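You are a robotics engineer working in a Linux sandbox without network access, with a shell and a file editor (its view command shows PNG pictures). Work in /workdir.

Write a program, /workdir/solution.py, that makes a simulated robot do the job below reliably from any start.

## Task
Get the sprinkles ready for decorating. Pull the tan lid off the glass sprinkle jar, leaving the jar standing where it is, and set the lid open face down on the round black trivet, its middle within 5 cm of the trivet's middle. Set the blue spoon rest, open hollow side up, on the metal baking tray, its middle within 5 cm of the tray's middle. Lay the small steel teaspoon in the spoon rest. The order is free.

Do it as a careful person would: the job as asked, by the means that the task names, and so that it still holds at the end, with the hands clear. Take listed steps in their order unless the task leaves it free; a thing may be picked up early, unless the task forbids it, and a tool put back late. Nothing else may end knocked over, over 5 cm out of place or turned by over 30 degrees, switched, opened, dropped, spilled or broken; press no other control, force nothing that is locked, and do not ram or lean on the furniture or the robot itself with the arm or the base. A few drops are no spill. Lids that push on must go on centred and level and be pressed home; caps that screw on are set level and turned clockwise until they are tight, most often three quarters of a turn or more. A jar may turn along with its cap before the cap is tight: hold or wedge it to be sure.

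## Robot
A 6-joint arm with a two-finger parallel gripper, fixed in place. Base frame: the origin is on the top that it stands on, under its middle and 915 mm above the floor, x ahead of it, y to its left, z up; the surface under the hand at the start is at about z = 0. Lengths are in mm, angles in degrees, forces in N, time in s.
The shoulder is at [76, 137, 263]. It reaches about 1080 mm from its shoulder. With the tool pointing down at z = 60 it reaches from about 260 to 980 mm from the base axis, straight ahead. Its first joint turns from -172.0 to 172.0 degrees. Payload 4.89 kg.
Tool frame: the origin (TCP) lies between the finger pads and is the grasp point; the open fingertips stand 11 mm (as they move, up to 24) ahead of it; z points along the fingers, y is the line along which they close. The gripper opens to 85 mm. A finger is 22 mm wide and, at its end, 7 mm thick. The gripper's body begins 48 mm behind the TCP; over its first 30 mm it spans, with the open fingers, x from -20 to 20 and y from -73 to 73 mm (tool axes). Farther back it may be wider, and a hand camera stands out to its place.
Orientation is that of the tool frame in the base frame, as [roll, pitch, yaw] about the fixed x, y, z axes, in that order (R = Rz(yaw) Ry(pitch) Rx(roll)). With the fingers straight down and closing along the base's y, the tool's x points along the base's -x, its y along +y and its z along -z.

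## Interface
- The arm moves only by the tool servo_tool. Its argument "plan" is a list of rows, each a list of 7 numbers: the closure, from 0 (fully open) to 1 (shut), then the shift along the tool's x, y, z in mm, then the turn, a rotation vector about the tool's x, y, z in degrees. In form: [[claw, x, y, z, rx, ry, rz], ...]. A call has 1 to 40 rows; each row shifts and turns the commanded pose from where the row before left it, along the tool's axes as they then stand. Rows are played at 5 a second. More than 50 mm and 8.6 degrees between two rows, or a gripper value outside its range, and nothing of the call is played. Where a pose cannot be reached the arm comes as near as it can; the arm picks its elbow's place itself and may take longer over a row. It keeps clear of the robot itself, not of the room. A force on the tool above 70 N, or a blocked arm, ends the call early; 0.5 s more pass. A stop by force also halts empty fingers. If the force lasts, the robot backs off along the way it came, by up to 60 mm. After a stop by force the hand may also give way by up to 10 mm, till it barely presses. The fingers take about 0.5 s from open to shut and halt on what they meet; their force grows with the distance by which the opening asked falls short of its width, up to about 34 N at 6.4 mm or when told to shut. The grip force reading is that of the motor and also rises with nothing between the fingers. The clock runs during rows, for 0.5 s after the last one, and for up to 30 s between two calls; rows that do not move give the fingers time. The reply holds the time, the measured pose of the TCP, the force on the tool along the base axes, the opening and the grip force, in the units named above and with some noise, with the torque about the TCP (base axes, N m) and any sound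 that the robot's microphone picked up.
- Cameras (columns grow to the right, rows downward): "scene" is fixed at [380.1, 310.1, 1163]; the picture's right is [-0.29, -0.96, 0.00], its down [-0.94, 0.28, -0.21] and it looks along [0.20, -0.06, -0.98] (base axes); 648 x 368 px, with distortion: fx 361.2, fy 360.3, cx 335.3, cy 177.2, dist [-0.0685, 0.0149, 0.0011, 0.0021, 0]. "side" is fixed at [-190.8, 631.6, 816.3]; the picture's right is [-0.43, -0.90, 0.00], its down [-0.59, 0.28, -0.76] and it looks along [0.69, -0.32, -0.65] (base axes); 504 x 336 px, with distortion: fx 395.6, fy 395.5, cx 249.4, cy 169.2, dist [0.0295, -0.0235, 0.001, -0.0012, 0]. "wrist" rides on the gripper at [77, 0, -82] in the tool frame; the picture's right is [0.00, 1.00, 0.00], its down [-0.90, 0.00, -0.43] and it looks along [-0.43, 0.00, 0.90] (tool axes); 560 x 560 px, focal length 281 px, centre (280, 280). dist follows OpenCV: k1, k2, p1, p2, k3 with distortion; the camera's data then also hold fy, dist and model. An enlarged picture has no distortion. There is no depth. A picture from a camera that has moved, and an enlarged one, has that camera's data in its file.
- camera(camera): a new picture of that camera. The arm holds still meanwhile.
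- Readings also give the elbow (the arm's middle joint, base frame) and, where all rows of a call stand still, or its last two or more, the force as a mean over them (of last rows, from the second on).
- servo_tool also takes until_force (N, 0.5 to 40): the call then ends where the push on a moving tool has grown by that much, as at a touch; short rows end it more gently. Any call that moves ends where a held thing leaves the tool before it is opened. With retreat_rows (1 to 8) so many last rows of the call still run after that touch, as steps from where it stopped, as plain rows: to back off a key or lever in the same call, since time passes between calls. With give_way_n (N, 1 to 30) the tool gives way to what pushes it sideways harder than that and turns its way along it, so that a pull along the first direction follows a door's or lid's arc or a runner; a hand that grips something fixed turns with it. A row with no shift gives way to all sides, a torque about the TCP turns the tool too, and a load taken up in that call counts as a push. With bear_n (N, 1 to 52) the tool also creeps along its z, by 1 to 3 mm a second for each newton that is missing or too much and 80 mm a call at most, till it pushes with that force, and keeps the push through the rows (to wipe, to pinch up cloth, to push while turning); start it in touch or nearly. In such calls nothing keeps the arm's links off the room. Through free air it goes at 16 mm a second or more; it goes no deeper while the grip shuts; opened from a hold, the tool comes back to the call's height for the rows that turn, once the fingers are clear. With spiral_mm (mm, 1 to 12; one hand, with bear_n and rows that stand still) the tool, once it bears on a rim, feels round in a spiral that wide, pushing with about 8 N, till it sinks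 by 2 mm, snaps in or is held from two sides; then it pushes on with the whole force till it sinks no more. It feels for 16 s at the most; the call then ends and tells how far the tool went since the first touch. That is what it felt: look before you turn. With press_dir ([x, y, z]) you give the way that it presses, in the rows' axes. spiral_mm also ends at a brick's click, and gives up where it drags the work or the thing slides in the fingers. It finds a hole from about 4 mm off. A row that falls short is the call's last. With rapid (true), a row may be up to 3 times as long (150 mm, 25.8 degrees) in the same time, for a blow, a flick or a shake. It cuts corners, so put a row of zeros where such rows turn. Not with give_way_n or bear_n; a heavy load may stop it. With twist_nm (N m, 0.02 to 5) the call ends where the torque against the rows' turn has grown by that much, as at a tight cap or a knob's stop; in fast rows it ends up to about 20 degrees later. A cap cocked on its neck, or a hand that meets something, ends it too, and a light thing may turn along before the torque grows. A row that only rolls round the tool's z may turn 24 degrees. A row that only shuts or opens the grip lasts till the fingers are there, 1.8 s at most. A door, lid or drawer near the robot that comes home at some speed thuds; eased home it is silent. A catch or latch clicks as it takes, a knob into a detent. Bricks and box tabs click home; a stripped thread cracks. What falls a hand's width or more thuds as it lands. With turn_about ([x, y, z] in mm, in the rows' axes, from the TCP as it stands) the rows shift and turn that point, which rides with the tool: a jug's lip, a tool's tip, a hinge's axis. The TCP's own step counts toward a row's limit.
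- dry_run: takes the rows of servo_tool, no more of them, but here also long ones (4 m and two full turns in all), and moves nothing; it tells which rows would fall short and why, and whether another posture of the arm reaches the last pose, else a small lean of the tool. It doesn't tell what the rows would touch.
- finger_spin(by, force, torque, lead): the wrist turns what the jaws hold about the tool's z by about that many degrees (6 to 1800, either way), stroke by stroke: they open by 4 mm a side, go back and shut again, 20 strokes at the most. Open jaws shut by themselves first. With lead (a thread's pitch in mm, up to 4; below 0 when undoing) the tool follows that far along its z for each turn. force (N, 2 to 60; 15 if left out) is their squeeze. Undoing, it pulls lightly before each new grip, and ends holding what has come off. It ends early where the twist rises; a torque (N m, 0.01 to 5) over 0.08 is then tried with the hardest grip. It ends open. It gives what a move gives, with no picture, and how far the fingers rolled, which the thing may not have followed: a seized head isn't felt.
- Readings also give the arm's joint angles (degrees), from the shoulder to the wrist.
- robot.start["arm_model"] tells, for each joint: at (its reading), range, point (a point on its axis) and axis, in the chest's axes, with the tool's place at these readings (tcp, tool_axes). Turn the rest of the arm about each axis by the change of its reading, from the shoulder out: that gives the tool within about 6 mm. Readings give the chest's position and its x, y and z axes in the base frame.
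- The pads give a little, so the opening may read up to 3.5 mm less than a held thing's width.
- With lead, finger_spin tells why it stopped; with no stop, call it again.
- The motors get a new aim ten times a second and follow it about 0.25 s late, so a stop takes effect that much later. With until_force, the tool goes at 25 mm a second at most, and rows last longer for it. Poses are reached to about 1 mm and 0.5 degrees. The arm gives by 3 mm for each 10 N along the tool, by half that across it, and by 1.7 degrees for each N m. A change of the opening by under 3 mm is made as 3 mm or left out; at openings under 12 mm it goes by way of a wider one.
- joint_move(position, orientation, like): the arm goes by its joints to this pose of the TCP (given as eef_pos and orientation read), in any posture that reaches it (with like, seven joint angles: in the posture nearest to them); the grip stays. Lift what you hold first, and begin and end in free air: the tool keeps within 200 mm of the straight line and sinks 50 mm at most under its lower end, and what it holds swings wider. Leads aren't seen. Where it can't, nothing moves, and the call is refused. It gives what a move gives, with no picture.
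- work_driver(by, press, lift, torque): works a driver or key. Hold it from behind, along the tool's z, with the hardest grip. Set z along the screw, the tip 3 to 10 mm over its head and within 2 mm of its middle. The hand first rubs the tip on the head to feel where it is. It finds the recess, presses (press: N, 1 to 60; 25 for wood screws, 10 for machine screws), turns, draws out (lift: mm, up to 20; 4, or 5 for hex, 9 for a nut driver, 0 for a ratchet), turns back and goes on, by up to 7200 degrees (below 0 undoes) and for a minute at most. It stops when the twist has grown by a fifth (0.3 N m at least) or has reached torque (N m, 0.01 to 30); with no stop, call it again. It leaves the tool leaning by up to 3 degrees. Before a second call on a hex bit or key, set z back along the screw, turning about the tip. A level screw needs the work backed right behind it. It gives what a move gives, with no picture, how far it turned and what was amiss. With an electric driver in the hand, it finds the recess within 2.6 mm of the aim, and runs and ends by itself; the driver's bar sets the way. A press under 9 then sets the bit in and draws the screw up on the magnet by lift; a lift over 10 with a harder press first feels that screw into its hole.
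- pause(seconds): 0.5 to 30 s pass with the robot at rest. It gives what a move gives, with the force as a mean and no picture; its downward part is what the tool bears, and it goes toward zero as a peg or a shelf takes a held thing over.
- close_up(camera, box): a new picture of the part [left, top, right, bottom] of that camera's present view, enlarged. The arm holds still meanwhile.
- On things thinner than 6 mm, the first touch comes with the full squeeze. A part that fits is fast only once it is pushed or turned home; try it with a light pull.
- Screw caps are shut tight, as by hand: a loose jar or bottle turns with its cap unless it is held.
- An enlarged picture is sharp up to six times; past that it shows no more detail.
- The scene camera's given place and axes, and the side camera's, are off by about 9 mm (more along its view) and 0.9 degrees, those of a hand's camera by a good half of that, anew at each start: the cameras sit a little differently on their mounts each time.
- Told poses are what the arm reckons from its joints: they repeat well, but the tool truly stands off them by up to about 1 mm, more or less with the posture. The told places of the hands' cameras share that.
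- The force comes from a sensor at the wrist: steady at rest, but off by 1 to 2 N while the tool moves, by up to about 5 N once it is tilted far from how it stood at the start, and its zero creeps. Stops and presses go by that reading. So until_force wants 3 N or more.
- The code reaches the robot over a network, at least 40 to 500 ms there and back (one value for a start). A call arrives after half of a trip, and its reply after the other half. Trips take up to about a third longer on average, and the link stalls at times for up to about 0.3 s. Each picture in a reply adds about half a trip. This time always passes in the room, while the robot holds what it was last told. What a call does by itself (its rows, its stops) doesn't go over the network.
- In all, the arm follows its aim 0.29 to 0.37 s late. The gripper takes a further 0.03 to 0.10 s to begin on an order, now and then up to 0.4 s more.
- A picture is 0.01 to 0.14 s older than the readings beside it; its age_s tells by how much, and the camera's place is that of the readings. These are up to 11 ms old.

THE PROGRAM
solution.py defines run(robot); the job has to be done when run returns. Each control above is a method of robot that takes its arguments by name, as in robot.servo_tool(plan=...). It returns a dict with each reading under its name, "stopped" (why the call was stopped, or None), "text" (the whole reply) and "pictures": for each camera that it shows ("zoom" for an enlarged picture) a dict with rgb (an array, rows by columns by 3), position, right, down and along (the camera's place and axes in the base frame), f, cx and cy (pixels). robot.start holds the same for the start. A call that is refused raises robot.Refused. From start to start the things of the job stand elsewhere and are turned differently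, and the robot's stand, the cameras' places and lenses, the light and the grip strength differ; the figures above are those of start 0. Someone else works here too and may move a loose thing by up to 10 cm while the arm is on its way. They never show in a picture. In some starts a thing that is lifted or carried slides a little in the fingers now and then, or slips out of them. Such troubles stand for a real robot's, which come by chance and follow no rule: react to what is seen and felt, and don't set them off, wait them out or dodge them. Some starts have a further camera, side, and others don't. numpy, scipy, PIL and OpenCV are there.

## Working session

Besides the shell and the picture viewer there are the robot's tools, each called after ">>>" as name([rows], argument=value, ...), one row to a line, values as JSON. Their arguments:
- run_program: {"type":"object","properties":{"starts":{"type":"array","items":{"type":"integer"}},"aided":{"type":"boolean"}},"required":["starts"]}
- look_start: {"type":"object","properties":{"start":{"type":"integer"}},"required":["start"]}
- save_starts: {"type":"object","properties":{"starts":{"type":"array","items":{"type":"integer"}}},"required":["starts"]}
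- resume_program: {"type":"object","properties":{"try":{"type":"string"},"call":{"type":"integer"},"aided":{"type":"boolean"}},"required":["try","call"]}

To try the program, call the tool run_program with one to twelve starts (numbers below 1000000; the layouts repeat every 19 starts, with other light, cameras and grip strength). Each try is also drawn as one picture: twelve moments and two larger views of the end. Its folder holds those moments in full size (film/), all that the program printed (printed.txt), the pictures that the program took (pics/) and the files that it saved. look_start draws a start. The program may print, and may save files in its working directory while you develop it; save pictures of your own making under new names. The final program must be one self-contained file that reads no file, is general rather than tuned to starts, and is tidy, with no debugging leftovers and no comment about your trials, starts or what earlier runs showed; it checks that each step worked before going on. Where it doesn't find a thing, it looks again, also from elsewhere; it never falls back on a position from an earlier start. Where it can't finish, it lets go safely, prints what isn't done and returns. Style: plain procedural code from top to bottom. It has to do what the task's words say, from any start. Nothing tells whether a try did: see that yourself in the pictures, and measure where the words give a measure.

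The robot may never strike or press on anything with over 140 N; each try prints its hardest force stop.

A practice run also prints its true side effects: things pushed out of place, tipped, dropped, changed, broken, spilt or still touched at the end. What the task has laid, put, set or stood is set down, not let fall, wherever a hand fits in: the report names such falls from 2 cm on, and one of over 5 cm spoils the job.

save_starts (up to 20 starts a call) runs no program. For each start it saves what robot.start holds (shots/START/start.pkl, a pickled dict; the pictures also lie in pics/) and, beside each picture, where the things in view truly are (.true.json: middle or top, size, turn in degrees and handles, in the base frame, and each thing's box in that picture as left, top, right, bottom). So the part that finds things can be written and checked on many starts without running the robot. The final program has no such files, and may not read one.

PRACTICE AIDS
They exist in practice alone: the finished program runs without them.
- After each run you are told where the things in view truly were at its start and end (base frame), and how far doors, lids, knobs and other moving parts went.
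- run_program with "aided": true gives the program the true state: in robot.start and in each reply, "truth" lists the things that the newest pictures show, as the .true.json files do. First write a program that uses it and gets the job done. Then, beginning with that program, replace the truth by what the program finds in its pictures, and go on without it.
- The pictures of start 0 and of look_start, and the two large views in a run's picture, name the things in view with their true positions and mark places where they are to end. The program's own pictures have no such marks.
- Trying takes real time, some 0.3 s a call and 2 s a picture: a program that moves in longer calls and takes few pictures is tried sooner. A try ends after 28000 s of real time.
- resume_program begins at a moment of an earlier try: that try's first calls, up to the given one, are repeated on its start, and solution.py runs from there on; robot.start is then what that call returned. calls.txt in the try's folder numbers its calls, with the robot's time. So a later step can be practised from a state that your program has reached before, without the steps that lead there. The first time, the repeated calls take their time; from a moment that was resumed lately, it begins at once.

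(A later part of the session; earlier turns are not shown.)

```bash
cd /workdir; sed -n 740,1120p dev/main.py; cat dev/hooks.py dev/build.sh dev/brief.sh dev/sec.sh
```

```text
            return hold, start.yaw
    raise Stuck(f"the {shape.name} is out of reach")


def take(shape, thing, goals, failed):
    """Close the fingers on a thing, following it if it is moved meanwhile. Gives whether it is held."""
    doubted = None
    for _ in range(4):
        hold, yaw = approach(shape, thing, goals, failed)
        hover, before = tool_pose(), thing
        thing = inspect(shape, thing.pos, 130)
        if not thing:
            blame(hold, failed, 0.3)
            return False
        if not is_at(shape, thing, before, 12):
            continue
        pos, rot = hand_pose(hold, place(thing.pos, yaw if shape.round else thing.yaw))
        follow([(pos - (HOVER - 20) * rot[:, 2], rot)])
        if feel_toward(pos, rot) > 6:
            follow([hover], step=20)
            break
        if arm.now["stopped"]:
            rise(1.5)
        if doubted and is_at(shape, thing, doubted, 5) or search(hand_view(), shape, thing.pos, 7, 0.3, whole=0.4):
            hold.unladen = load()
            set_opening(0)
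            if is_holding(hold):
                arm.hold = hold
                hold.seat = None if shape.small else seat()
                return True
            set_opening(hold.opening)
            follow([hover], step=20)
            break
        doubted = thing
        follow([hover], step=20)
    blame(hold, failed)
    return False


def blame(hold, failed, share=1.0):
    """Count a mishap against this hold, so that another is preferred next time."""
    failed[hold.offset, hold.flip, hold.lean] += share


def is_holding(hold):
    return max(1.5, hold.width - 6) < arm.now["gripper_width"] < hold.width + 7


def release():
    """Open the fingers and draw them back."""
    set_opening(min(FULL_OPENING, arm.hold.width + 12))
    arm.hold = None
    pos, rot = tool_pose()
    follow([(pos + 30 * UP, rot)], step=10)
    follow([(pos + 30 * UP - 80 * rot[:, 2], rot)])


def heard_pop():
    return "pop" in str(arm.now.get("heard"))


def pull_off():
    """Work the held lid loose by rocking it against the standing jar, and draw it up once the jar stays behind."""
    pos, rot = aim = tool_pose()
    middle = held_place().pos + 10 * UP
    for press in (4.5, 6, 7.5, 9):
        for side in (1, -1):
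            pivot = middle + LID.reach * side * rot[:, 1]
            tilt = turn(np.cross(UP, side * rot[:, 1]), 5.5)
            rocked = pivot + tilt @ (pos - pivot) - press * UP, tilt @ rot
            if not follow([(pos - 2 * UP, rot), rocked], step=4, turn_step=2, start=aim):
                raise Stuck(f"rocking the lid was stopped: {arm.now['stopped']}")
            aim = rocked
            if heard_pop():
                break
        for lift in (6, 15):
            follow([(pos + lift * UP, rot)], step=3, turn_step=2, start=aim)
            aim = pos + lift * UP, rot
            if is_holding(arm.hold) and not heard_pop() and arm.hold.unladen - load() > 1.7:
                break
        else:
            return
    follow([(pos, rot)], step=2, start=aim)
    release()
    raise Stuck("the lid has not come off")


# ---------------------------------------------------------------- carrying and setting down

def seat():
    """How the held thing lies in the fingers: how far it has sunk and tipped, and how well that is seen."""
    shape, thing, view = arm.hold.shape, held_place(), hand_view()
    tips, shifts = range(-12, 49, 3), (0,)
    if shape is LID:
        shape, tips, shifts = HELD_LID, (0,), np.arange(-6, 7, 1.5)
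        view.clear[:] = 1  # all of its top shows between the fingers
    field = edge_field(shape.channel(view.rgb), shape, 0.3)
    level, pivot = turn(UP, thing.yaw), np.array([arm.hold.offset, 0, np.median(shape.rim.points[:, 2])])

    def merit(sunk, tipped, shift, aside, skew):
        rot = level @ turn([0, tipped, skew], 0 if shape.round else 1)
        pos = thing.pos + level @ (pivot + [shift, aside, -sunk]) - rot @ pivot
        marks, seen = agreement(view, field, shape, shape.rim, pos, rot)
        return marks.sum() / (seen.sum() + 20)

    starts = [np.array([sunk, tipped, shift, 0.0, 0.0]) for sunk in range(-4, 23, 2) for tipped in tips for shift in shifts]
    starts.sort(key=lambda start: -merit(*start))
    best = max((climb(merit, start, 2) for start in starts[:4]), key=lambda found: merit(*found))
    return SimpleNamespace(sunk=best[0], tipped=0 if shape.round else best[1], score=merit(*best))


def has_slid():
    if arm.hold.shape.small:
        return False
    first, now = arm.hold.seat, seat()
    return now.sunk - first.sunk > 4.5 or abs(now.tipped - first.tipped) > 13 or now.score < first.score / 3


def clearing(x, y, yaw, body, obstacles):
    """The heights at which the body clears the obstacles at these places, and where its points then are."""
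    swept = (x + 1j * y)[:, None] + np.exp(1j * np.radians(yaw))[:, None] * (body @ [1, 1j, 0])
    z = np.full(len(x), CARRY)
    for other, thing in obstacles:
        near = np.abs(swept - thing.pos @ [1, 1j, 0]) < other.reach + 16
        z = np.maximum(z, np.max(near * (max(other.top, 34) + 18 - body[:, 2]), axis=1))
    return z, swept


def drawn_clear(thing, body, obstacles):
    """The nearest place to which a thing beside an obstacle can be drawn as it is lifted."""
    spots = np.array([thing.pos + shift * heading(angle) for shift in range(0, 61, 6) for angle in range(0, 360, 20)])
    z, _ = clearing(spots[:, 0], spots[:, 1], np.full(len(spots), thing.yaw), body, obstacles)
    return place(spots[np.argmax(z < CARRY + 10)], thing.yaw) if thing.pos[2] < CARRY / 2 else thing


def lay_out(knots, body, obstacles):
    """Even steps through the knots (x, y, turn), each at the height at which the body clears the obstacles."""
    effort = np.cumsum(np.r_[0, np.linalg.norm(np.diff(knots, axis=0) * [1, 1, 2.5], axis=1)])
    steps = np.linspace(0, effort[-1], int(effort[-1] / 18) + 2)
    x, y, yaw = (np.interp(steps, effort, column) for column in knots.T)
    z, swept = clearing(x, y, yaw, body, obstacles)
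    return np.stack([x, y, maximum_filter1d(z, 3)], 1), yaw, swept


def ways(goal):
    """Ways to carry the held thing over a goal, the best first: short, over the counter and low where they can be."""
    hold = arm.hold
    hand = hand_points(hand_pose(hold, place([0, 0, 0])), hold.width)
    body = np.vstack([hold.shape.rim.points[::8] * [1, 1, 0], hand[hand[:, 2] < JAR.top + 18 - CARRY]])
    obstacles = others(hold.shape, (JAR, BOWL, REST))
    start = drawn_clear(held_place(), body, obstacles)
    counter = cv2.convexHull(np.array([thing.pos[:2] for thing in known.values()], np.float32))
    spin, line = spin_between(tool_pose(), hand_pose(hold, goal)), goal.pos - start.pos
    choices = []
    for share in (0.1, 0.25, 0.4, 0.6):
        for aside in range(-160, 161, 20):
            via = start.pos + share * line + aside * heading(bearing(line) + 90)
            if cv2.pointPolygonTest(counter, tuple(via[:2]), True) < -60:
                continue
            wrist = arm.now["joint angles"][6] + wrap(bearing(via - WAIST) - bearing(start.pos - WAIST))
            for early in (angle for angle in range(-120, 121, 20) if angle == 0 or abs(wrist - angle) < 165):
                knots = np.array([start.pos, 0.8 * start.pos + 0.2 * via, via, goal.pos])
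                knots[:, 2] = start.yaw + np.array([0, early, early, spin])
                path, yaws, swept = lay_out(knots, body, obstacles)
                at_stand = np.any((swept[:, :30].real < 165) & (np.abs(swept[:, :30].imag + 25) < 235), axis=1)
                cost = 1 + 8 * (path[:, 2] > CARRY + 10) + 30 * at_stand + np.maximum(0, 330 - apart(path, WAIST)) / 40
                choices.append((cost.sum() + abs(aside) / 1000, knots[2], path, yaws))
    tried = []
    for _, knot, path, yaws in sorted(choices, key=lambda choice: choice[0]):
        if len(tried) < 5 and all(np.linalg.norm((knot - other) * [1, 1, 1.5]) > 70 for other in tried):
            tried.append(knot)
            yield [place(pos, yaw) for pos, yaw in zip(path, yaws)]


def plan_carry(goals):
    for _, goal in ranked(arm.hold, goals)[:6]:
        pos, rot = hand_pose(arm.hold, goal)
        for way in ways(goal):
            if can_follow([hand_pose(arm.hold, spot) for spot in way], [(pos, rot), (pos + 30 * UP - 80 * rot[:, 2], rot)]):
                return goal, way
    raise Stuck(f"there is no way to carry the {arm.hold.shape.name}")


def has_room(shape, spot):
    """Whether a thing set down here would lie flat, clear of the rims of the others."""
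    rim = outline(shape, spot)[::4, None]
    return spot.pos[2] == CARRY and all(apart(rim, outline(other, thing)).min() > 36
                                        for other, thing in others(shape, (JAR, BOWL, TRAY, TRIVET, REST)))


def carry(way, failed):
    """Follow the way in short legs. If the thing slides, stop at the nearest spot with room. Gives whether it arrived."""
    hold = arm.hold
    poses = [hand_pose(hold, spot) for spot in way]
    at, end = 0, len(way) - 1
    drive(poses[:1], 12)
    while at < end:
        if not is_holding(hold):
            raise Stuck(f"the {hold.shape.name} slipped from the fingers")
        if has_slid():
            spots = [i for i, spot in enumerate(way) if has_room(hold.shape, spot)] + [end]
            if at == 0 and way[0].pos[2] == CARRY:
                blame(hold, failed)
                return False
            stop = min(spots, key=lambda i: abs(i - at - 1))
            drive(poses[at:stop + 1] if stop >= at else poses[stop:at][::-1], 25)
            return stop == end
        drive(poses[at + 1:at + 8], 25)
        at += 7
    return True


def bring(support, goals_on, failed):
    """Carry the held thing over its support, following that if it has been moved. Gives where to set it down."""
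    for _ in range(3):
        target = known[support.name]
        goal, way = plan_carry(goals_on(target))
        if not carry(way, failed):
            return None
        now = inspect(support, target.pos, 130, whole=0.4)
        if not now:
            break
        if apart(now.pos, target.pos) < 12 and (support is TRAY or is_at(support, now, target, 12)):
            return min(goals_on(now), key=lambda new: apart(new.pos, goal.pos) + abs(wrap(new.yaw - goal.yaw)))
    return goal


def set_down(goal):
    """Lower the held thing to its goal, or else to whatever is under it, and let go."""
    shape, spot = arm.hold.shape, goal or place(held_place().pos * [1, 1, 0], held_place().yaw)
    pos, rot = hand_pose(arm.hold, spot)
    if is_holding(arm.hold) and shape.small and goal:
        feel_toward(pos, rot, force=3)
        if arm.now["stopped"]:
            rise(2)
    elif is_holding(arm.hold):
        feel_toward(pos - 8 * UP, rot)
        if goal and not arm.now["stopped"]:
            feel_toward(pos - 30 * UP, rot)
    known[shape.name] = spot
    release()


def move(shape, thing, support, goals_on, failed):
    if take(shape, thing, goals_on(known[support.name]), failed):
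        if known[shape.name].pos[2] == ON_JAR:
            pull_off()
        set_down(bring(support, goals_on, failed))


# ---------------------------------------------------------------- the three steps
# Each looks at how things stand and tells whether all is as it should be; if not, it has one go at it.

def lid_goals(trivet):
    outward = heading(bearing(trivet.pos - WAIST))
    return [place(trivet.pos + shift * outward + ON_TRIVET * UP, yaw, shift / 8)
            for shift in (0, 15) for yaw in range(0, 360, 15)]


def rest_goals(tray):
    return [place(tray.pos + ON_TRAY * UP, tray.yaw + angle) for angle in (0, 180)]


def spoon_goals(rest):
    return [place((rest.pos + 14 * heading(rest.yaw)) * [1, 1, 0] + 19 * UP, rest.yaw)]


def lid_step(failed):
    trivet, lid = locate(TRIVET), locate(LID)
    if lid.pos[2] < ON_JAR and apart(lid.pos, trivet.pos) < 35:
        return True
    move(LID, lid, TRIVET, lid_goals, failed)
    return False


def rest_step(failed):
    tray, rest = locate(TRAY), locate(REST)
    if apart(rest.pos, tray.pos) < 30:
        return True
    move(REST, rest, TRAY, rest_goals, failed)
    return False


def lies_in(spoon, rest):
    """Whether the teaspoon's bowl and the middle of its handle are well within the rest's rim."""
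    rim = outline(REST, rest)[:, :2].astype(np.float32)
    points = [(spoon.pos + along * heading(spoon.yaw))[:2] for along in (47, 0, -35)]
    return all(cv2.pointPolygonTest(rim, tuple(point), True) > 5 for point in points)


def spoon_step(failed):
    rest = locate(REST)
    laid = inspect(LAID_SPOON, rest.pos, 110)
    if laid and lies_in(laid, rest):
        return True
    if laid:
        move(LAID_SPOON, laid, REST, spoon_goals, failed)
    else:
        move(SPOON, locate(SPOON), REST, spoon_goals, failed)
    return False


def see_through(step):
    """Repeat a step until a look shows that it holds. Gives whether it does, and whether anything was done."""
    failed = Counter()
    for attempt in range(10):
        try:
            if step(failed):
                return True, attempt > 0
        except Missing as trouble:
            print(trouble)
            break
        except (Stuck, arm.robot.Refused) as trouble:
            print(trouble)
            if arm.hold:
                set_down(None)
    return False, False


def run(robot):
    vars(arm).update(robot=robot, now=robot.start, claw=0.0, hold=None, camera_fix=np.zeros(6))
    known.clear()
    survey()
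    steps = {lid_step: "the lid is not on the trivet",
             rest_step: "the spoon rest is not on the tray",
             spoon_step: "the teaspoon is not in the spoon rest"}
    for _ in range(3):
        results = [see_through(step) for step in steps]
        if not any(changed for _, changed in results):
            break
    undone = [lack for lack, (done, _) in zip(steps.values(), results) if not done]
    print("Not done: " + "; ".join(undone) if undone else "Done.")


# ======== dev hooks
import pickle, time
LOG, TXT, TT = [], [], {}
def note(*a): TXT.append(f"{arm.now['time_s']:6.1f} " + " ".join(str(x) for x in a))
def r1(v): return np.round(np.array(v, float), 1).tolist()
def fmt(x):
    if isinstance(x, SimpleNamespace) and hasattr(x, "name"): return x.name
    if isinstance(x, SimpleNamespace) and hasattr(x, "pos"): return f"{r1(x.pos)} y{x.yaw:.0f} s{x.score:.2f}"
    if isinstance(x, SimpleNamespace) and hasattr(x, "sunk"): return f"sunk {x.sunk:.1f} tipped {x.tipped:.1f} s{x.score:.2f}"
    if isinstance(x, SimpleNamespace) and hasattr(x, "flip"): return f"hold({x.offset},{x.flip},{x.lean},{x.tips})"
    if isinstance(x, SimpleNamespace): return "view"
    if isinstance(x, np.ndarray): return str(r1(x)) if x.ndim == 1 else "R"
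    if isinstance(x, (list, tuple)): return "(" + ", ".join(fmt(y) for y in x[:4]) + ")"
    if callable(x): return "f"
    return str(round(x, 2)) if isinstance(x, float) else str(x)
def trace(name):
    f = globals()[name]
    def g(*a, **k):
        t = time.process_time()
        try: r = f(*a, **k)
        except Exception as e:
            note(name, fmt(a), "RAISED", repr(e)); raise
        note(name, fmt(a), "->", fmt(r), f"[{time.process_time() - t:.1f}s]"); return r
    globals()[name] = g
for n in "search approach take pull_off set_down feel_toward load seat has_slid carry bring locate fit_camera_mount travel lid_step rest_step spoon_step".split(): trace(n)
_plan = plan_carry
def plan_carry(goals):
    t = time.process_time(); goal, way = _plan(goals)
    note("PLAN", len(way), "high", sum(w.pos[2] > CARRY + 10 for w in way), [(*np.round(w.pos).astype(int).tolist(), round(w.yaw)) for w in way[::5]], f"[{time.process_time() - t:.1f}s]"); return goal, way
class Spy:
    def __init__(s, r): s.r = r; s.start = r.start; s.Refused = r.Refused
    def __getattr__(s, n):
        def g(**k):
            s.n = s.__dict__.get('n', 0) + 1
            if s.n > 900: raise RuntimeError('too many calls')
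            r = getattr(s.r, n)(**k)
            for t in r.get("truth") or []:
                if "centre" in t: TT[t["name"]] = t
            if n in ("camera", "close_up"):
                for c, p in r["pictures"].items():
                    p = dict(p); p["rgb"] = cv2.imencode(".png", p["rgb"])[1]
                    LOG.append(dict(tag=str(len(LOG)), cam=k["camera"], pic=p, truth=r.get("truth"), now={a: b for a, b in arm.now.items() if a not in ("pictures", "truth", "arm_model")}, hold=arm.hold and (arm.hold.shape.name, arm.hold.offset, arm.hold.flip, arm.hold.lean, arm.hold.tips), fix=arm.camera_fix))
                    note("PIC", len(LOG) - 1, c)
            elif n == "dry_run":
                if r.get("would fall short"): note("DRY", r["text"][:150])
            else:
                TXT.append(f"{r['time_s']:6.1f}   {n} n{len(k.get('plan', []))} {r['eef_pos']} {r['orientation']} F{r.get('mean force', r['force'])} M{r['wrist_torque']} w{r['gripper_width']} g{r['grasp_force']} {r['stopped'] or ''} {r.get('heard', '')}")
                if r.get("truth") and arm.hold:
                    m = arm.hold.shape.name; keep = arm.now; arm.now = r; hp = held_place(); arm.now = keep
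                    if m in TT: TXT.append(f"            T {m} {TT[m]['centre']} t{TT[m].get('tilt')} off {r1(np.array(TT[m]['centre']) - hp.pos - [0, 0, TT[m]['size'][2] / 2])} foot {hp.pos[2]:.0f}" + (f" jar {TT['sprinkle jar']['centre']} t{TT['sprinkle jar']['tilt']}" if m == "lid" and hp.pos[2] > 75 else ""))
            return r
        return g
real_run = run
def run(robot):
    try: real_run(Spy(robot))
    finally:
        pickle.dump(LOG, open("log.pkl", "wb")); open("trace.txt", "w").write("\n".join(TXT) + "\n")
#!/bin/sh
cd /workdir
if [ "$1" = final ]; then cp dev/main.py solution.py; else cat dev/main.py dev/hooks.py > solution.py; fi
python3 -c "import solution" && rm -rf __pycache__
#!/bin/sh
# brief.sh dir : carries in short
awk '/^ +T /{t=$0; sub(/^ +T /,"",t); next} / seat /{s=$0; sub(/.*-> /,"",s); print $1, "   seat", s, "|", t; t=""; next} /PLAN|RAISED| approach | carry |pull_off| take .*False/{l=$0; sub(/\(\(?\[.*-> /,"-> ",l); sub(/, \(\[.*-> /," -> ",l); print substr(l,1,'${2:-200}')}' /workdir/runs/$1/trace.txt
#!/bin/sh
# sec.sh dir from to
awk -v a="$2" -v b="$3" '$0~a{f=1} f{print} f&&$0~b{exit}' /workdir/runs/$1/trace.txt | grep -v "PIC\| travel" | sed 's/spoon rest:.*//; s/servo_tool //' | cut -c1-${4:-170}
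```

```bash
cd /workdir; awk '$1>=85 && $1<=135 || /^ +T /' runs/032_start9/trace.txt | awk '/^ +T /{if(f)print; next} {f=1; print}' | grep -v "PIC\| travel" | sed 's/servo_tool //' | cut -c1-190 | head -120
```

```text
  86.4   n3 [706.8, -62.0, 68.6] [-179.8, 0.1, -178.1] F[-0.4, 0.3, -0.2] M[-0.05, -0.07, -0.01] w82.4 g0.1  
  87.8   n2 [706.1, -61.5, 148.8] [-179.8, 0.2, -178.1] F[0.0, 0.4, 0.2] M[-0.07, 0.0, 0.0] w82.4 g0.0  
  87.8 set_down (None) -> None [0.0s]
  87.8 lid_step (Counter()) -> False [3.2s]
  91.7   n14 [344.7, 146.9, 212.0] [179.7, 0.3, -149.9] F[-0.2, 0.5, 0.0] M[-0.05, -0.04, 0.01] w82.4 g0.1  
  91.7 search (view, trivet, [333.4, 140.7, 0.0], 260) -> ([333.1, 140.0, 0.0] y0 s0.67) [0.1s]
  91.7 locate (trivet) -> [333.1, 140.0, 0.0] y0 s0.67 [0.2s]
  96.2   n15 [730.0, -63.0, 173.4] [-179.6, -0.2, 179.9] F[-0.3, 0.0, 0.5] M[-0.01, -0.05, 0.03] w82.4 g0.1  
  96.2 search (view, lid, [707.0, -61.9, 0.0], 260) -> ([706.6, -61.8, 2.0] y0 s0.72) [0.2s]
  96.2 search (view, wafer bowl, [785.6, 60.4, 0.0], 110) -> ([783.5, 64.4, 0.0] y0 s0.55) [0.1s]
  96.2 locate (lid) -> [706.6, -61.8, 2.0] y0 s0.72 [0.4s]
 100.2   n9 [723.1, -44.7, 147.2] [179.8, -9.7, -135.1] F[-0.7, 0.4, 0.4] M[-0.06, -0.12, 0.02] w82.4 g0.0  
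 101.2   n1 [723.0, -44.7, 147.1] [179.8, -9.7, -135.1] F[-0.54, 0.36, 0.35] M[-0.01, -0.13, 0.02] w85.3 g0.1  
 101.2 approach (lid, [706.6, -61.8, 2.0] y0 s0.72, ([333.1, 140.0, 19.0] y0 s0.00, [333.1, 140.0, 19.0] y15 s0.00, [333.1, 140.0, 19.0] y30 s0.00, [333.1, 140.0, 19.0] y45 s0.00), Counter()
 101.2 search (view, lid, [706.6, -61.8, 2.0], 130) -> ([706.6, -62.5, 2.0] y0 s0.79) [0.2s]
 101.2 search (view, wafer bowl, [783.5, 64.4, 0.0], 110) -> ([781.4, 63.3, 0.0] y0 s0.40) [0.1s]
 102.8   n1 [720.4, -48.5, 127.5] [179.9, -10.1, -135.1] F[-0.8, 0.7, 0.2] M[-0.11, -0.11, 0.02] w85.3 g0.0  
 107.2   n9 [710.1, -58.9, 42.0] [-179.8, -10.1, -134.8] F[-0.5, 0.1, 0.2] M[-0.02, -0.07, 0.01] w85.3 g0.0  
 110.0   n10 [708.8, -60.5, 29.5] [-179.6, -10.1, -134.7] F[-0.6, 0.6, 1.5] M[-0.03, -0.11, 0.04] w85.3 g0.1 stopped in row 10: the force on the tool changed by as much as was asked; the com
 110.0 feel_toward ([707.9, -61.2, 24.2], R) -> 5.46 [0.0s]
 111.1   n1 [709.0, -60.5, 30.7] [-179.8, -10.1, -134.8] F[-0.2, 0.1, -0.2] M[-0.02, -0.03, 0.01] w85.3 g0.1  
 111.1 search (view, lid, [706.6, -62.5, 2.0], 7) -> () [0.0s]
 113.5   n6 [722.2, -45.4, 147.2] [179.8, -9.7, -135.1] F[-0.3, -0.1, -0.6] M[0.0, -0.01, 0.0] w85.3 g0.1  
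 115.1   n1 [723.7, -46.6, 147.0] [179.7, -9.7, -135.2] F[-0.9, 0.2, -0.3] M[-0.03, -0.09, -0.01] w85.3 g0.0  
 116.2   n1 [723.7, -46.6, 147.0] [179.7, -9.7, -135.2] F[-0.54, 0.15, -0.15] M[-0.05, -0.08, 0.0] w85.3 g0.0  
 116.2 approach (lid, [706.6, -62.5, 2.0] y0 s0.79, ([333.1, 140.0, 19.0] y0 s0.00, [333.1, 140.0, 19.0] y15 s0.00, [333.1, 140.0, 19.0] y30 s0.00, [333.1, 140.0, 19.0] y45 s0.00), Counter()
 116.2 search (view, lid, [706.6, -62.5, 2.0], 130) -> ([706.7, -62.2, 2.0] y0 s0.83) [0.2s]
 116.2 search (view, wafer bowl, [781.4, 63.3, 0.0], 110) -> ([782.1, 64.1, 0.0] y0 s0.38) [0.1s]
 117.8   n1 [720.6, -47.7, 127.8] [-179.7, -10.1, -135.3] F[0.1, 0.3, 0.1] M[-0.04, 0.02, 0.02] w85.3 g0.0  
 122.2   n9 [710.5, -58.6, 41.8] [179.8, -10.2, -134.7] F[0.1, 0.6, 0.2] M[-0.1, 0.02, 0.02] w85.3 g0.2  
 124.7   n9 [709.0, -60.2, 29.9] [179.9, -10.2, -134.7] F[-1.6, 0.6, 1.3] M[-0.03, -0.13, 0.01] w85.3 g0.1 stopped in row 9: the force on the tool changed by as much as was asked; the comman
 124.7 feel_toward ([708.0, -60.9, 24.2], R) -> 5.87 [0.0s]
 125.7   n1 [708.9, -60.2, 31.8] [179.9, -9.8, -135.1] F[-0.6, 0.2, -0.2] M[-0.04, -0.06, 0.01] w85.3 g0.0  
 127.0   pause n0 [708.9, -60.1, 31.9] [179.9, -9.8, -135.0] F[-0.64, 0.3, -0.31] M[0.0, -0.06, 0.01] w85.3 g0.2  
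 127.0 load () -> -0.31 [0.0s]
 128.9   n1 [709.0, -60.1, 32.2] [179.9, -9.8, -135.0] F[-0.97, 0.31, 1.74] M[-0.13, -0.01, 0.02] w68.9 g40.6  
 128.9 seat () -> sunk 14.3 tipped 0.0 s0.66 [0.1s]
 128.9 take (lid, [706.6, -61.8, 2.0] y0 s0.72, ([333.1, 140.0, 19.0] y0 s0.00, [333.1, 140.0, 19.0] y15 s0.00, [333.1, 140.0, 19.0] y30 s0.00, [333.1, 140.0, 19.0] y45 s0.00), Counter()) ->
 128.9 PLAN 25 high 0 [(708, -61, 44, -135), (632, -13, 44, -135), (557, 36, 44, -135), (480, 82, 44, -134), (398, 114, 44, -126)] [0.2s]
 131.1   n3 [708.7, -59.8, 65.1] [180.0, -10.1, -135.0] F[-0.7, 0.1, -0.6] M[-0.04, -0.08, 0.0] w68.9 g40.1  
            T lid [707.0, -61.0, 46.0] t0 off [-0.4, 0.1, -9.4] foot 43
 131.1 seat () -> sunk 14.5 tipped 0.0 s0.73 [0.1s]
 131.1 has_slid () -> False [0.1s]
 133.8   n7 [603.2, 7.4, 66.3] [-179.9, -10.2, -135.1] F[-0.1, -0.1, -0.2] M[0.0, -0.02, -0.01] w68.9 g40.3  
            T lid [602.0, 6.0, 47.0] t0 off [0.1, -0.1, -9.6] foot 44
 133.8 seat () -> sunk 14.2 tipped 0.0 s0.63 [0.1s]
 133.8 has_slid () -> False [0.1s]
            T lid [495.0, 75.0, 46.0] t0 off [-0.6, 0.2, -9.5] foot 43
            T lid [381.0, 120.0, 47.0] t0 off [-0.3, -0.4, -9.7] foot 44
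            T lid [333.0, 139.0, 47.0] t0 off [0.1, -0.8, -9.6] foot 44
            T lid [334.0, 139.0, 32.0] t0 off [0.4, -0.2, -9.4] foot 29
            T lid [334.0, 139.0, 32.0] t0 off [0.1, -0.2, -9.1] foot 29
            T lid [334.0, 139.0, 32.0] t1 off [0.3, -0.2, -9.1] foot 29
            T spoon rest [251.0, -203.0, 14.0] t0 off [1.2, 6.3, -43.4] foot 43
            T spoon rest [251.0, -203.0, 14.0] t0 off [1.2, 6.3, -43.4] foot 43
            T spoon rest [251.0, -202.0, 57.0] t0 off [-1.1, -1.3, -0.9] foot 44
            T spoon rest [369.0, -247.0, 57.0] t0 off [-1.2, -1.8, -1.1] foot 44
            T spoon rest [494.0, -266.0, 57.0] t0 off [-1.2, -1.3, -1.4] foot 44
            T spoon rest [617.0, -284.0, 56.0] t0 off [-1.3, -1.1, -1.7] foot 44
            T spoon rest [742.0, -304.0, 56.0] t0 off [-0.9, -1.6, -1.9] foot 44
            T spoon rest [741.0, -303.0, 26.0] t0 off [-1.6, -1.1, -1.4] foot 13
            T spoon rest [741.0, -303.0, 18.0] t0 off [-1.6, -1.5, -2.0] foot 6
            T spoon rest [741.0, -303.0, 18.0] t0 off [-1.6, -1.4, -2.1] foot 6
            T teaspoon [941.0, 50.0, 49.0] t1 off [1.2, -1.1, -1.7] foot 44
            T teaspoon [926.0, 34.0, 49.0] t2 off [0.2, -1.5, -2.1] foot 44
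            T teaspoon [885.0, -8.0, 50.0] t2 off [-1.1, -1.5, -1.2] foot 44
            T teaspoon [816.0, -90.0, 49.0] t3 off [-0.4, -1.1, -1.7] foot 44
            T teaspoon [796.0, -149.0, 58.0] t2 off [0.7, -1.2, -1.1] foot 52
            T teaspoon [775.0, -206.0, 58.0] t3 off [0.9, -0.7, -1.3] foot 52
            T teaspoon [753.0, -263.0, 58.0] t3 off [1.0, -0.1, -1.0] foot 52
            T teaspoon [735.0, -313.0, 57.0] t2 off [1.3, 1.0, -1.7] foot 52
            T teaspoon [735.0, -314.0, 42.0] t2 off [0.9, -0.1, -1.6] foot 37
            T teaspoon [736.0, -314.0, 25.0] t3 off [1.1, 0.2, -1.1] foot 19
            T teaspoon [733.0, -311.0, 22.0] t26 off [-1.6, 3.1, -3.9] foot 19
```

```bash
cd /workdir; dev/build.sh; awk '$1>=40 && $1<=88 || /^ +T /' runs/032_start9/trace.txt | awk '/^ +T /{if(f && n<14){print; n++}; next} {f=1; print}' | grep "PLAN\|seat\|carry\| T \|tray" | cut -c1-250 | head -40
```

```text
  58.8 seat () -> sunk 4.1 tipped 0.0 s0.72 [0.1s]
            T lid [932.0, -91.0, 99.0] t5 off [1.8, -1.2, 0.2] foot 86 jar [932.0, -95.0, 49.0] t5
            T lid [932.0, -95.0, 99.0] t4 off [1.4, 0.7, 0.4] foot 86 jar [932.0, -91.0, 49.0] t4
            T lid [932.0, -94.0, 102.0] t0 off [1.7, -0.9, 0.0] foot 90 jar [931.0, -93.0, 52.0] t0
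            T lid [932.0, -93.0, 102.0] t0 off [1.6, 0.0, 0.0] foot 90 jar [932.0, -93.0, 52.0] t0
            T lid [932.0, -91.0, 99.0] t4 off [1.0, -1.5, 0.5] foot 86 jar [932.0, -95.0, 49.0] t4
            T lid [932.0, -95.0, 99.0] t4 off [1.2, 1.0, 0.6] foot 86 jar [932.0, -92.0, 49.0] t4
            T lid [931.0, -93.0, 103.0] t1 off [1.0, -0.6, 0.3] foot 90 jar [932.0, -89.0, 47.0] t1
            T lid [932.0, -93.0, 113.0] t1 off [1.9, -0.8, 0.8] foot 100 jar [932.0, -88.0, 47.0] t0
            T lid [932.0, -93.0, 112.0] t1 off [2.0, -0.7, 0.1] foot 99 jar [932.0, -88.0, 47.0] t0
  73.7 PLAN 38 high 6 [(930, -92, 112, -180), (841, -91, 112, -180), (753, -87, 44, -180), (676, -45, 44, -177), (598, -3, 44, -174), (520, 40, 44, -172), (442, 82, 44, -169), (365, 124, 44, -166)] [0.2s]
            T lid [931.0, -93.0, 125.0] t1 off [0.9, -0.6, 0.7] foot 112 jar [932.0, -88.0, 47.0] t0
  75.3 seat () -> sunk 4.4 tipped 0.0 s0.70 [0.1s]
            T lid [808.0, -92.0, 50.0] t0 off [1.9, -0.5, -5.7] foot 43
  78.4 seat () -> sunk 10.2 tipped 0.0 s0.65 [0.1s]
            T lid [708.0, -62.0, 47.0] t1 off [1.0, -0.1, -10.2] foot 45
  81.1 carry (([930.0, -92.3, 112.0] y-180 s0.00, [912.3, -92.1, 112.0] y-180 s0.00, [894.5, -91.8, 112.0] y-180 s0.00, [876.8, -91.6, 112.0] y-180 s0.00), Counter()) -> False [0.3s]
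            T lid [708.0, -62.0, 13.0] t0 off [1.5, 0.0, -10.6] foot 11
            T lid [708.0, -62.0, 13.0] t0 off [1.5, 0.0, -10.5] foot 11
```

>>> run_program(starts=[190,191,192,193,194,195,196,197,198,202,203,204], aided=true)

```text
start 190: the program ran to its end; ended at 181 s after 150 calls; force stops 0; side effects: none; picture: runs/033_start190/film.png
truly, at the start (base frame, mm): sprinkle jar middle [739.0, 558.0, 47.0], turned 115.0 degrees; lid middle [739.0, 558.0, 97.0], turned 115.0 degrees; trivet top [216.0, 250.0, 18.0], turned -88.0 degrees; spoon rest middle [797.0, -76.0, 14.0], turned -63.0 degrees; baking sheet top [653.0, 315.0, 4.0], turned -176.0 degrees; teaspoon middle [630.0, 650.0, 7.0], turned 180.0 degrees; wafer bowl middle [510.0, 550.0, 34.0], turned 180.0 degrees; plain pretzel middle [213.0, 501.0, 31.0], turned -178.0 degrees; plain pretzel middle [204.0, 501.0, 35.0], turned 68.0 degrees; plain pretzel middle [197.0, 494.0, 39.0], turned -165.0 degrees; plain pretzel middle [204.0, 548.0, 40.0], turned -66.0 degrees; plain pretzel middle [213.0, 513.0, 23.0], turned -62.0 degrees; plain pretzel middle [214.0, 502.0, 18.0], turned 37.0 degrees; plain pretzel middle [206.0, 539.0, 28.0], turned 110.0 degrees; pretzel bag middle [164.0, 508.0, 49.0]; plain pretzel middle [199.0, 547.0, 34.0], turned -115.0 degrees
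truly, at the end (base frame, mm): sprinkle jar middle [741.0, 558.0, 47.0], turned 115.0 degrees; lid middle [217.0, 248.0, 31.0], turned -140.0 degrees; trivet top [216.0, 250.0, 18.0], turned -88.0 degrees; spoon rest middle [656.0, 318.0, 18.0], turned -175.0 degrees; baking sheet top [653.0, 315.0, 4.0], turned -176.0 degrees; teaspoon middle [643.0, 318.0, 22.0], turned -177.0 degrees; baking tray middle [653.0, 315.0, 9.0], turned -176.0 degrees; wafer bowl middle [510.0, 550.0, 34.0], turned 180.0 degrees
Done.

start 191: the program ran to its end; ended at 281 s after 278 calls; force stops 0; side effects: none; picture: runs/033_start191/film.png
truly, at the start (base frame, mm): sprinkle jar middle [720.0, 57.0, 47.0], turned -87.0 degrees; lid middle [720.0, 57.0, 97.0], turned -87.0 degrees; trivet top [129.0, 234.0, 18.0], turned 102.0 degrees; spoon rest middle [330.0, -287.0, 14.0], turned 101.0 degrees; baking sheet top [440.0, -11.0, 4.0], turned 135.0 degrees; teaspoon middle [759.0, 128.0, 7.0], turned -45.0 degrees; plain pretzel middle [390.0, 456.0, 40.0], turned -111.0 degrees; plain pretzel middle [363.0, 416.0, 31.0], turned 137.0 degrees; plain pretzel middle [357.0, 422.0, 35.0], turned 23.0 degrees; plain pretzel middle [347.0, 422.0, 39.0], turned 150.0 degrees; plain pretzel middle [386.0, 458.0, 34.0], turned -160.0 degrees; plain pretzel middle [372.0, 425.0, 23.0], turned -107.0 degrees; plain pretzel middle [385.0, 447.0, 28.0], turned 65.0 degrees; pretzel bag middle [334.0, 456.0, 49.0]; plain pretzel middle [365.0, 416.0, 18.0], turned -8.0 degrees; wafer bowl middle [608.0, 240.0, 34.0], turned 135.0 degrees
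truly, at the end (base frame, mm): sprinkle jar middle [716.0, 61.0, 48.0], turned -85.0 degrees; lid middle [128.0, 233.0, 31.0], turned -25.0 degrees; trivet top [129.0, 234.0, 18.0], turned 102.0 degrees; spoon rest middle [445.0, -10.0, 18.0], turned 135.0 degrees; baking sheet top [440.0, -11.0, 4.0], turned 135.0 degrees; teaspoon middle [436.0, 0.0, 22.0], turned 134.0 degrees; baking tray middle [440.0, -11.0, 9.0], turned 135.0 degrees; wafer bowl middle [608.0, 240.0, 34.0], turned 135.0 degrees
truly, parts that move: first island drawer slides from 0 (shut) to 420 (open) mm: 0 at the start, 0 to 0 on the way, 0 at the end
the lid has not come off
Done.

start 192: the program ran to its end; ended at 243 s after 182 calls; force stops 0; side effects: wafer bowl was pushed out of place; picture: runs/033_start192/film.png
truly, at the start (base frame, mm): sprinkle jar middle [827.0, -89.0, 47.0], turned -167.0 degrees; lid middle [827.0, -89.0, 97.0], turned -167.0 degrees; trivet top [260.0, -86.0, 18.0], turned 128.0 degrees; spoon rest middle [507.0, -555.0, 14.0], turned -72.0 degrees; baking sheet top [640.0, -251.0, 4.0], turned 137.0 degrees; teaspoon middle [905.0, 14.0, 7.0], turned 135.0 degrees; plain pretzel middle [489.0, 210.0, 39.0], turned 150.0 degrees; plain pretzel middle [498.0, 210.0, 35.0], turned 23.0 degrees; plain pretzel middle [505.0, 204.0, 31.0], turned 137.0 degrees; trivet middle [260.0, -86.0, 9.0], turned 128.0 degrees; pretzel bag middle [475.0, 244.0, 49.0]; plain pretzel middle [506.0, 204.0, 18.0], turned -8.0 degrees; plain pretzel middle [513.0, 213.0, 23.0], turned -107.0 degrees; plain pretzel middle [467.0, 233.0, 32.0], turned -147.0 degrees; plain pretzel middle [504.0, 201.0, 9.0], turned 155.0 degrees; plain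 pretzel middle [481.0, 218.0, 12.0], turned -92.0 degrees
truly, at the end (base frame, mm): sprinkle jar middle [825.0, -85.0, 47.0], turned -168.0 degrees; lid middle [259.0, -86.0, 31.0], turned 142.0 degrees; trivet top [260.0, -86.0, 18.0], turned 128.0 degrees; spoon rest middle [640.0, -245.0, 18.0], turned -43.0 degrees; baking sheet top [640.0, -251.0, 4.0], turned 137.0 degrees; teaspoon middle [636.0, -259.0, 20.0], turned -61.0 degrees; baking tray middle [640.0, -251.0, 9.0], turned 137.0 degrees; wafer bowl middle [663.0, 5.0, 34.0], turned 116.0 degrees
a move was stopped: stopped in row 4: the held thing left the tool; the commanded pose is now the measured one
Done.

start 193: the program ran to its end; ended at 213 s after 156 calls; force stops 0; side effects: none; picture: runs/033_start193/film.png
truly, at the start (base frame, mm): sprinkle jar middle [882.0, -150.0, 47.0], turned -104.0 degrees; lid middle [882.0, -150.0, 97.0], turned -104.0 degrees; trivet top [416.0, 29.0, 18.0], turned 27.0 degrees; spoon rest middle [505.0, -600.0, 14.0], turned -6.0 degrees; baking sheet top [643.0, -308.0, 4.0], turned -60.0 degrees; teaspoon middle [905.0, 14.0, 7.0], turned 135.0 degrees; baking tray middle [643.0, -308.0, 9.0], turned -60.0 degrees
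truly, at the end (base frame, mm): sprinkle jar middle [875.0, -150.0, 47.0], turned -101.0 degrees; lid middle [429.0, 18.0, 31.0], turned -101.0 degrees; trivet top [416.0, 29.0, 18.0], turned 27.0 degrees; spoon rest middle [642.0, -304.0, 18.0], turned 119.0 degrees; baking sheet top [643.0, -308.0, 4.0], turned -60.0 degrees; teaspoon middle [636.0, -292.0, 22.0], turned 118.0 degrees; baking tray middle [643.0, -308.0, 9.0], turned -60.0 degrees; wafer bowl middle [750.0, 28.0, 34.0], turned 135.0 degrees
truly, parts that move: first island drawer slides from 0 (shut) to 420 (open) mm: 0 at the start, 0 to 0 on the way, 0 at the end
Done.

start 194: the program ran to its end; ended at 416 s after 251 calls; force stops 0; side effects: none; picture: runs/033_start194/film.png
truly, at the start (base frame, mm): sprinkle jar middle [766.0, 105.0, 47.0], turned -123.0 degrees; lid middle [766.0, 105.0, 97.0], turned -123.0 degrees; trivet top [12.0, 316.0, 19.0], turned -13.0 degrees; spoon rest middle [324.0, -322.0, 14.0], turned -118.0 degrees; baking sheet top [365.0, 66.0, 4.0], turned 123.0 degrees; teaspoon middle [588.0, 427.0, 7.0], turned -39.0 degrees
truly, at the end (base frame, mm): sprinkle jar middle [761.0, 110.0, 47.0], turned -122.0 degrees; lid middle [10.0, 316.0, 32.0], turned -47.0 degrees; trivet top [12.0, 316.0, 19.0], turned -13.0 degrees; spoon rest middle [364.0, 58.0, 18.0], turned 124.0 degrees; baking sheet top [365.0, 66.0, 4.0], turned 123.0 degrees; teaspoon middle [352.0, 65.0, 22.0], turned 120.0 degrees; baking tray middle [365.0, 66.0, 9.0], turned 123.0 degrees; wafer bowl middle [537.0, 311.0, 34.0], turned 135.0 degrees
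a move was stopped: stopped in row 4: the held thing left the tool; the commanded pose is now the measured one
Done.

start 195: the program ran to its end; ended at 252 s after 202 calls; force stops 0; side effects: none; picture: runs/033_start195/film.png
truly, at the start (base frame, mm): sprinkle jar middle [921.0, -165.0, 47.0], turned 18.0 degrees; lid middle [921.0, -165.0, 97.0], turned 18.0 degrees; trivet top [249.0, -16.0, 18.0], turned -44.0 degrees; spoon rest middle [287.0, -334.0, 14.0], turned -176.0 degrees; baking sheet top [677.0, -346.0, 4.0], turned 136.0 degrees; teaspoon middle [905.0, 14.0, 7.0], turned 135.0 degrees; baking tray middle [677.0, -346.0, 9.0], turned 136.0 degrees
truly, at the end (base frame, mm): sprinkle jar middle [916.0, -167.0, 47.0], turned 17.0 degrees; lid middle [247.0, -16.0, 31.0], turned -103.0 degrees; trivet top [249.0, -16.0, 18.0], turned -44.0 degrees; spoon rest middle [676.0, -340.0, 18.0], turned 136.0 degrees; baking sheet top [677.0, -346.0, 4.0], turned 136.0 degrees; teaspoon middle [667.0, -330.0, 22.0], turned 135.0 degrees; baking tray middle [677.0, -346.0, 9.0], turned 136.0 degrees; wafer bowl middle [750.0, 28.0, 34.0], turned 135.0 degrees
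the lid has not come off
Done.

start 196: the program ran to its end; ended at 188 s after 149 calls; force stops 0; side effects: none; picture: runs/033_start196/film.png
truly, at the start (base frame, mm): sprinkle jar middle [744.0, 547.0, 47.0], turned 21.0 degrees; lid middle [744.0, 547.0, 97.0], turned 21.0 degrees; trivet top [285.0, 168.0, 18.0], turned -155.0 degrees; spoon rest middle [639.0, -78.0, 14.0], turned 137.0 degrees; baking sheet top [630.0, 275.0, 4.0], turned -178.0 degrees; teaspoon middle [630.0, 650.0, 7.0], turned -180.0 degrees; pretzel bag middle [164.0, 508.0, 49.0]; plain pretzel middle [197.0, 494.0, 39.0], turned -165.0 degrees; plain pretzel middle [204.0, 501.0, 35.0], turned 68.0 degrees; plain pretzel middle [165.0, 495.0, 32.0], turned -102.0 degrees; plain pretzel middle [128.0, 480.0, 37.0], turned -67.0 degrees; plain pretzel middle [213.0, 501.0, 31.0], turned -178.0 degrees; plain pretzel middle [203.0, 548.0, 40.0], turned -66.0 degrees; plain pretzel middle [170.0, 506.0, 26.0], turned -68.0 degrees; plain pretzel middle [126.0, 496.0, 32.0], turned 133.0 degrees; plain pretzel middle [199.0, 547.0, 34.0], turned -115.0 degrees
truly, at the end (base frame, mm): sprinkle jar middle [741.0, 543.0, 47.0], turned 21.0 degrees; lid middle [285.0, 168.0, 31.0], turned -84.0 degrees; trivet top [285.0, 168.0, 18.0], turned -155.0 degrees; spoon rest middle [621.0, 271.0, 18.0], turned -177.0 degrees; baking sheet top [630.0, 275.0, 4.0], turned -178.0 degrees; teaspoon middle [609.0, 271.0, 22.0], turned -180.0 degrees; baking tray middle [630.0, 275.0, 9.0], turned -178.0 degrees; wafer bowl middle [510.0, 550.0, 34.0], turned -180.0 degrees; trivet middle [285.0, 168.0, 9.0], turned -155.0 degrees
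Done.

start 197: the program ran to its end; ended at 244 s after 183 calls; force stops 0; side effects: none; picture: runs/033_start197/film.png
truly, at the start (base frame, mm): sprinkle jar middle [491.0, -379.0, 47.0], turned -65.0 degrees; lid middle [491.0, -379.0, 97.0], turned -65.0 degrees; trivet top [537.0, 272.0, 18.0], turned -49.0 degrees; spoon rest middle [231.0, 214.0, 14.0], turned -51.0 degrees; baking sheet top [315.0, -145.0, 4.0], turned 47.0 degrees; teaspoon middle [580.0, -410.0, 7.0], turned 45.0 degrees; trivet middle [537.0, 272.0, 9.0], turned -49.0 degrees; plain pretzel middle [776.0, 6.0, 39.0], turned 60.0 degrees; plain pretzel middle [776.0, -3.0, 35.0], turned -67.0 degrees; plain pretzel middle [769.0, -10.0, 31.0], turned 47.0 degrees; pretzel bag middle [810.0, 20.0, 49.0]; plain pretzel middle [799.0, 28.0, 32.0], turned 123.0 degrees; plain pretzel middle [769.0, -11.0, 18.0], turned -98.0 degrees; plain pretzel middle [815.0, 65.0, 37.0], turned 158.0 degrees; plain pretzel middle [767.0, -9.0, 9.0], turned 65.0 degrees; plain pretzel middle [795.0, 26.0, 20.0], turned -22.0 degrees
truly, at the end (base frame, mm): sprinkle jar middle [489.0, -379.0, 47.0], turned -65.0 degrees; lid middle [537.0, 271.0, 31.0], turned 11.0 degrees; trivet top [537.0, 272.0, 18.0], turned -49.0 degrees; spoon rest middle [321.0, -143.0, 18.0], turned -134.0 degrees; baking sheet top [315.0, -145.0, 4.0], turned 47.0 degrees; teaspoon middle [312.0, -150.0, 22.0], turned -134.0 degrees; baking tray middle [315.0, -145.0, 9.0], turned 47.0 degrees; wafer bowl middle [594.0, -255.0, 34.0], turned 45.0 degrees
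Done.

start 198: the program ran to its end; ended at 269 s after 159 calls; force stops 0; side effects: none; picture: runs/033_start198/film.png
truly, at the start (base frame, mm): sprinkle jar middle [909.0, -114.0, 47.0], turned 91.0 degrees; lid middle [909.0, -114.0, 97.0], turned 91.0 degrees; trivet top [263.0, -31.0, 18.0], turned -41.0 degrees; spoon rest middle [412.0, -327.0, 14.0], turned 125.0 degrees; baking sheet top [675.0, -216.0, 4.0], turned 137.0 degrees; teaspoon middle [940.0, 49.0, 7.0], turned 135.0 degrees; pretzel bag middle [510.0, 279.0, 49.0]; plain pretzel middle [524.0, 246.0, 39.0], turned 150.0 degrees; plain pretzel middle [534.0, 245.0, 35.0], turned 23.0 degrees; plain pretzel middle [540.0, 239.0, 31.0], turned 137.0 degrees; plain pretzel middle [567.0, 279.0, 40.0], turned -111.0 degrees; plain pretzel middle [503.0, 269.0, 32.0], turned -147.0 degrees; plain pretzel middle [549.0, 248.0, 23.0], turned -107.0 degrees; plain pretzel middle [541.0, 239.0, 18.0], turned -8.0 degrees; plain pretzel middle [563.0, 282.0, 34.0], turned -160.0 degrees; plain pretzel middle [513.0, 273.0, 26.0], turned -113.0 degrees
truly, at the end (base frame, mm): sprinkle jar middle [903.0, -113.0, 47.0], turned 91.0 degrees; lid middle [262.0, -31.0, 31.0], turned 1.0 degrees; trivet top [263.0, -31.0, 18.0], turned -41.0 degrees; spoon rest middle [672.0, -207.0, 18.0], turned 136.0 degrees; baking sheet top [675.0, -216.0, 4.0], turned 137.0 degrees; teaspoon middle [663.0, -197.0, 22.0], turned 135.0 degrees; baking tray middle [675.0, -216.0, 9.0], turned 137.0 degrees; wafer bowl middle [785.0, 64.0, 34.0], turned 135.0 degrees
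Done.

start 202: the program ran to its end; ended at 201 s after 165 calls; force stops 0; side effects: none; picture: runs/033_start202/film.png
truly, at the start (base frame, mm): sprinkle jar middle [865.0, -260.0, 47.0], turned 27.0 degrees; lid middle [866.0, -260.0, 97.0], turned 27.0 degrees; trivet top [384.0, -42.0, 18.0], turned -45.0 degrees; spoon rest middle [374.0, -503.0, 14.0], turned -18.0 degrees; baking sheet top [589.0, -295.0, 4.0], turned 129.0 degrees; teaspoon middle [905.0, 14.0, 7.0], turned 135.0 degrees
truly, at the end (base frame, mm): sprinkle jar middle [868.0, -256.0, 47.0], turned 26.0 degrees; lid middle [383.0, -41.0, 31.0], turned 26.0 degrees; trivet top [384.0, -42.0, 18.0], turned -45.0 degrees; spoon rest middle [589.0, -288.0, 18.0], turned 127.0 degrees; baking sheet top [589.0, -295.0, 4.0], turned 129.0 degrees; teaspoon middle [582.0, -276.0, 22.0], turned 126.0 degrees; baking tray middle [589.0, -295.0, 9.0], turned 129.0 degrees; trivet middle [384.0, -42.0, 9.0], turned -45.0 degrees; wafer bowl middle [750.0, 28.0, 34.0], turned 135.0 degrees
Done.

start 203: the program ran to its end; ended at 196 s after 170 calls; force stops 0; side effects: none; picture: runs/033_start203/film.png
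truly, at the start (base frame, mm): sprinkle jar middle [706.0, 544.0, 47.0], turned -112.0 degrees; lid middle [706.0, 544.0, 97.0], turned -112.0 degrees; trivet top [194.0, 241.0, 18.0], turned -130.0 degrees; spoon rest middle [452.0, 29.0, 14.0], turned -59.0 degrees; baking sheet top [580.0, 325.0, 4.0], turned -178.0 degrees; teaspoon middle [580.0, 700.0, 7.0], turned 180.0 degrees; trivet middle [194.0, 241.0, 9.0], turned -130.0 degrees; baking tray middle [580.0, 325.0, 9.0], turned -178.0 degrees; wafer bowl middle [460.0, 600.0, 34.0], turned 180.0 degrees; plain pretzel middle [147.0, 544.0, 39.0], turned -165.0 degrees; plain pretzel middle [163.0, 551.0, 31.0], turned -178.0 degrees; plain pretzel middle [154.0, 551.0, 35.0], turned 68.0 degrees; plain pretzel middle [164.0, 552.0, 18.0], turned 37.0 degrees; plain pretzel middle [164.0, 548.0, 9.0], turned -160.0 degrees; plain pretzel middle [163.0, 563.0, 23.0], turned -62.0 degrees; pretzel bag middle [114.0, 558.0, 49.0]
truly, at the end (base frame, mm): sprinkle jar middle [711.0, 543.0, 47.0], turned -112.0 degrees; lid middle [195.0, 242.0, 31.0], turned 23.0 degrees; trivet top [194.0, 241.0, 18.0], turned -130.0 degrees; spoon rest middle [584.0, 329.0, 18.0], turned 2.0 degrees; baking sheet top [580.0, 325.0, 4.0], turned -178.0 degrees; teaspoon middle [599.0, 328.0, 22.0], turned 0.0 degrees; baking tray middle [580.0, 325.0, 9.0], turned -178.0 degrees; wafer bowl middle [460.0, 600.0, 34.0], turned 180.0 degrees
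Done.

start 204: the program ran to its end; ended at 209 s after 151 calls; force stops 0; side effects: none; picture: runs/033_start204/film.png
truly, at the start (base frame, mm): sprinkle jar middle [887.0, -196.0, 47.0], turned -15.0 degrees; lid middle [887.0, -196.0, 97.0], turned -15.0 degrees; trivet top [347.0, -78.0, 18.0], turned 140.0 degrees; spoon rest middle [459.0, -528.0, 14.0], turned -114.0 degrees; baking sheet top [640.0, -251.0, 4.0], turned 137.0 degrees; teaspoon middle [829.0, -86.0, 7.0], turned 26.0 degrees; plain pretzel middle [489.0, 210.0, 39.0], turned 150.0 degrees; pretzel bag middle [475.0, 244.0, 49.0]; plain pretzel middle [498.0, 210.0, 35.0], turned 23.0 degrees; plain pretzel middle [505.0, 204.0, 31.0], turned 137.0 degrees; plain pretzel middle [467.0, 233.0, 32.0], turned -147.0 degrees; plain pretzel middle [506.0, 204.0, 18.0], turned -8.0 degrees; plain pretzel middle [513.0, 213.0, 23.0], turned -107.0 degrees; plain pretzel middle [430.0, 249.0, 37.0], turned -112.0 degrees; plain pretzel middle [531.0, 244.0, 40.0], turned -111.0 degrees; plain pretzel middle [477.0, 238.0, 26.0], turned -113.0 degrees
truly, at the end (base frame, mm): sprinkle jar middle [892.0, -198.0, 47.0], turned -18.0 degrees; lid middle [346.0, -80.0, 31.0], turned -63.0 degrees; trivet top [347.0, -78.0, 18.0], turned 140.0 degrees; spoon rest middle [629.0, -250.0, 18.0], turned 137.0 degrees; baking sheet top [640.0, -251.0, 4.0], turned 137.0 degrees; teaspoon middle [623.0, -240.0, 22.0], turned 138.0 degrees; baking tray middle [640.0, -251.0, 9.0], turned 137.0 degrees; wafer bowl middle [750.0, 28.0, 34.0], turned 135.0 degrees; trivet middle [347.0, -78.0, 9.0], turned 140.0 degrees
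truly, parts that move: first island drawer slides from 0 (shut) to 420 (open) mm: 0 at the start, 0 to 0 on the way, 0 at the end
Done.
```

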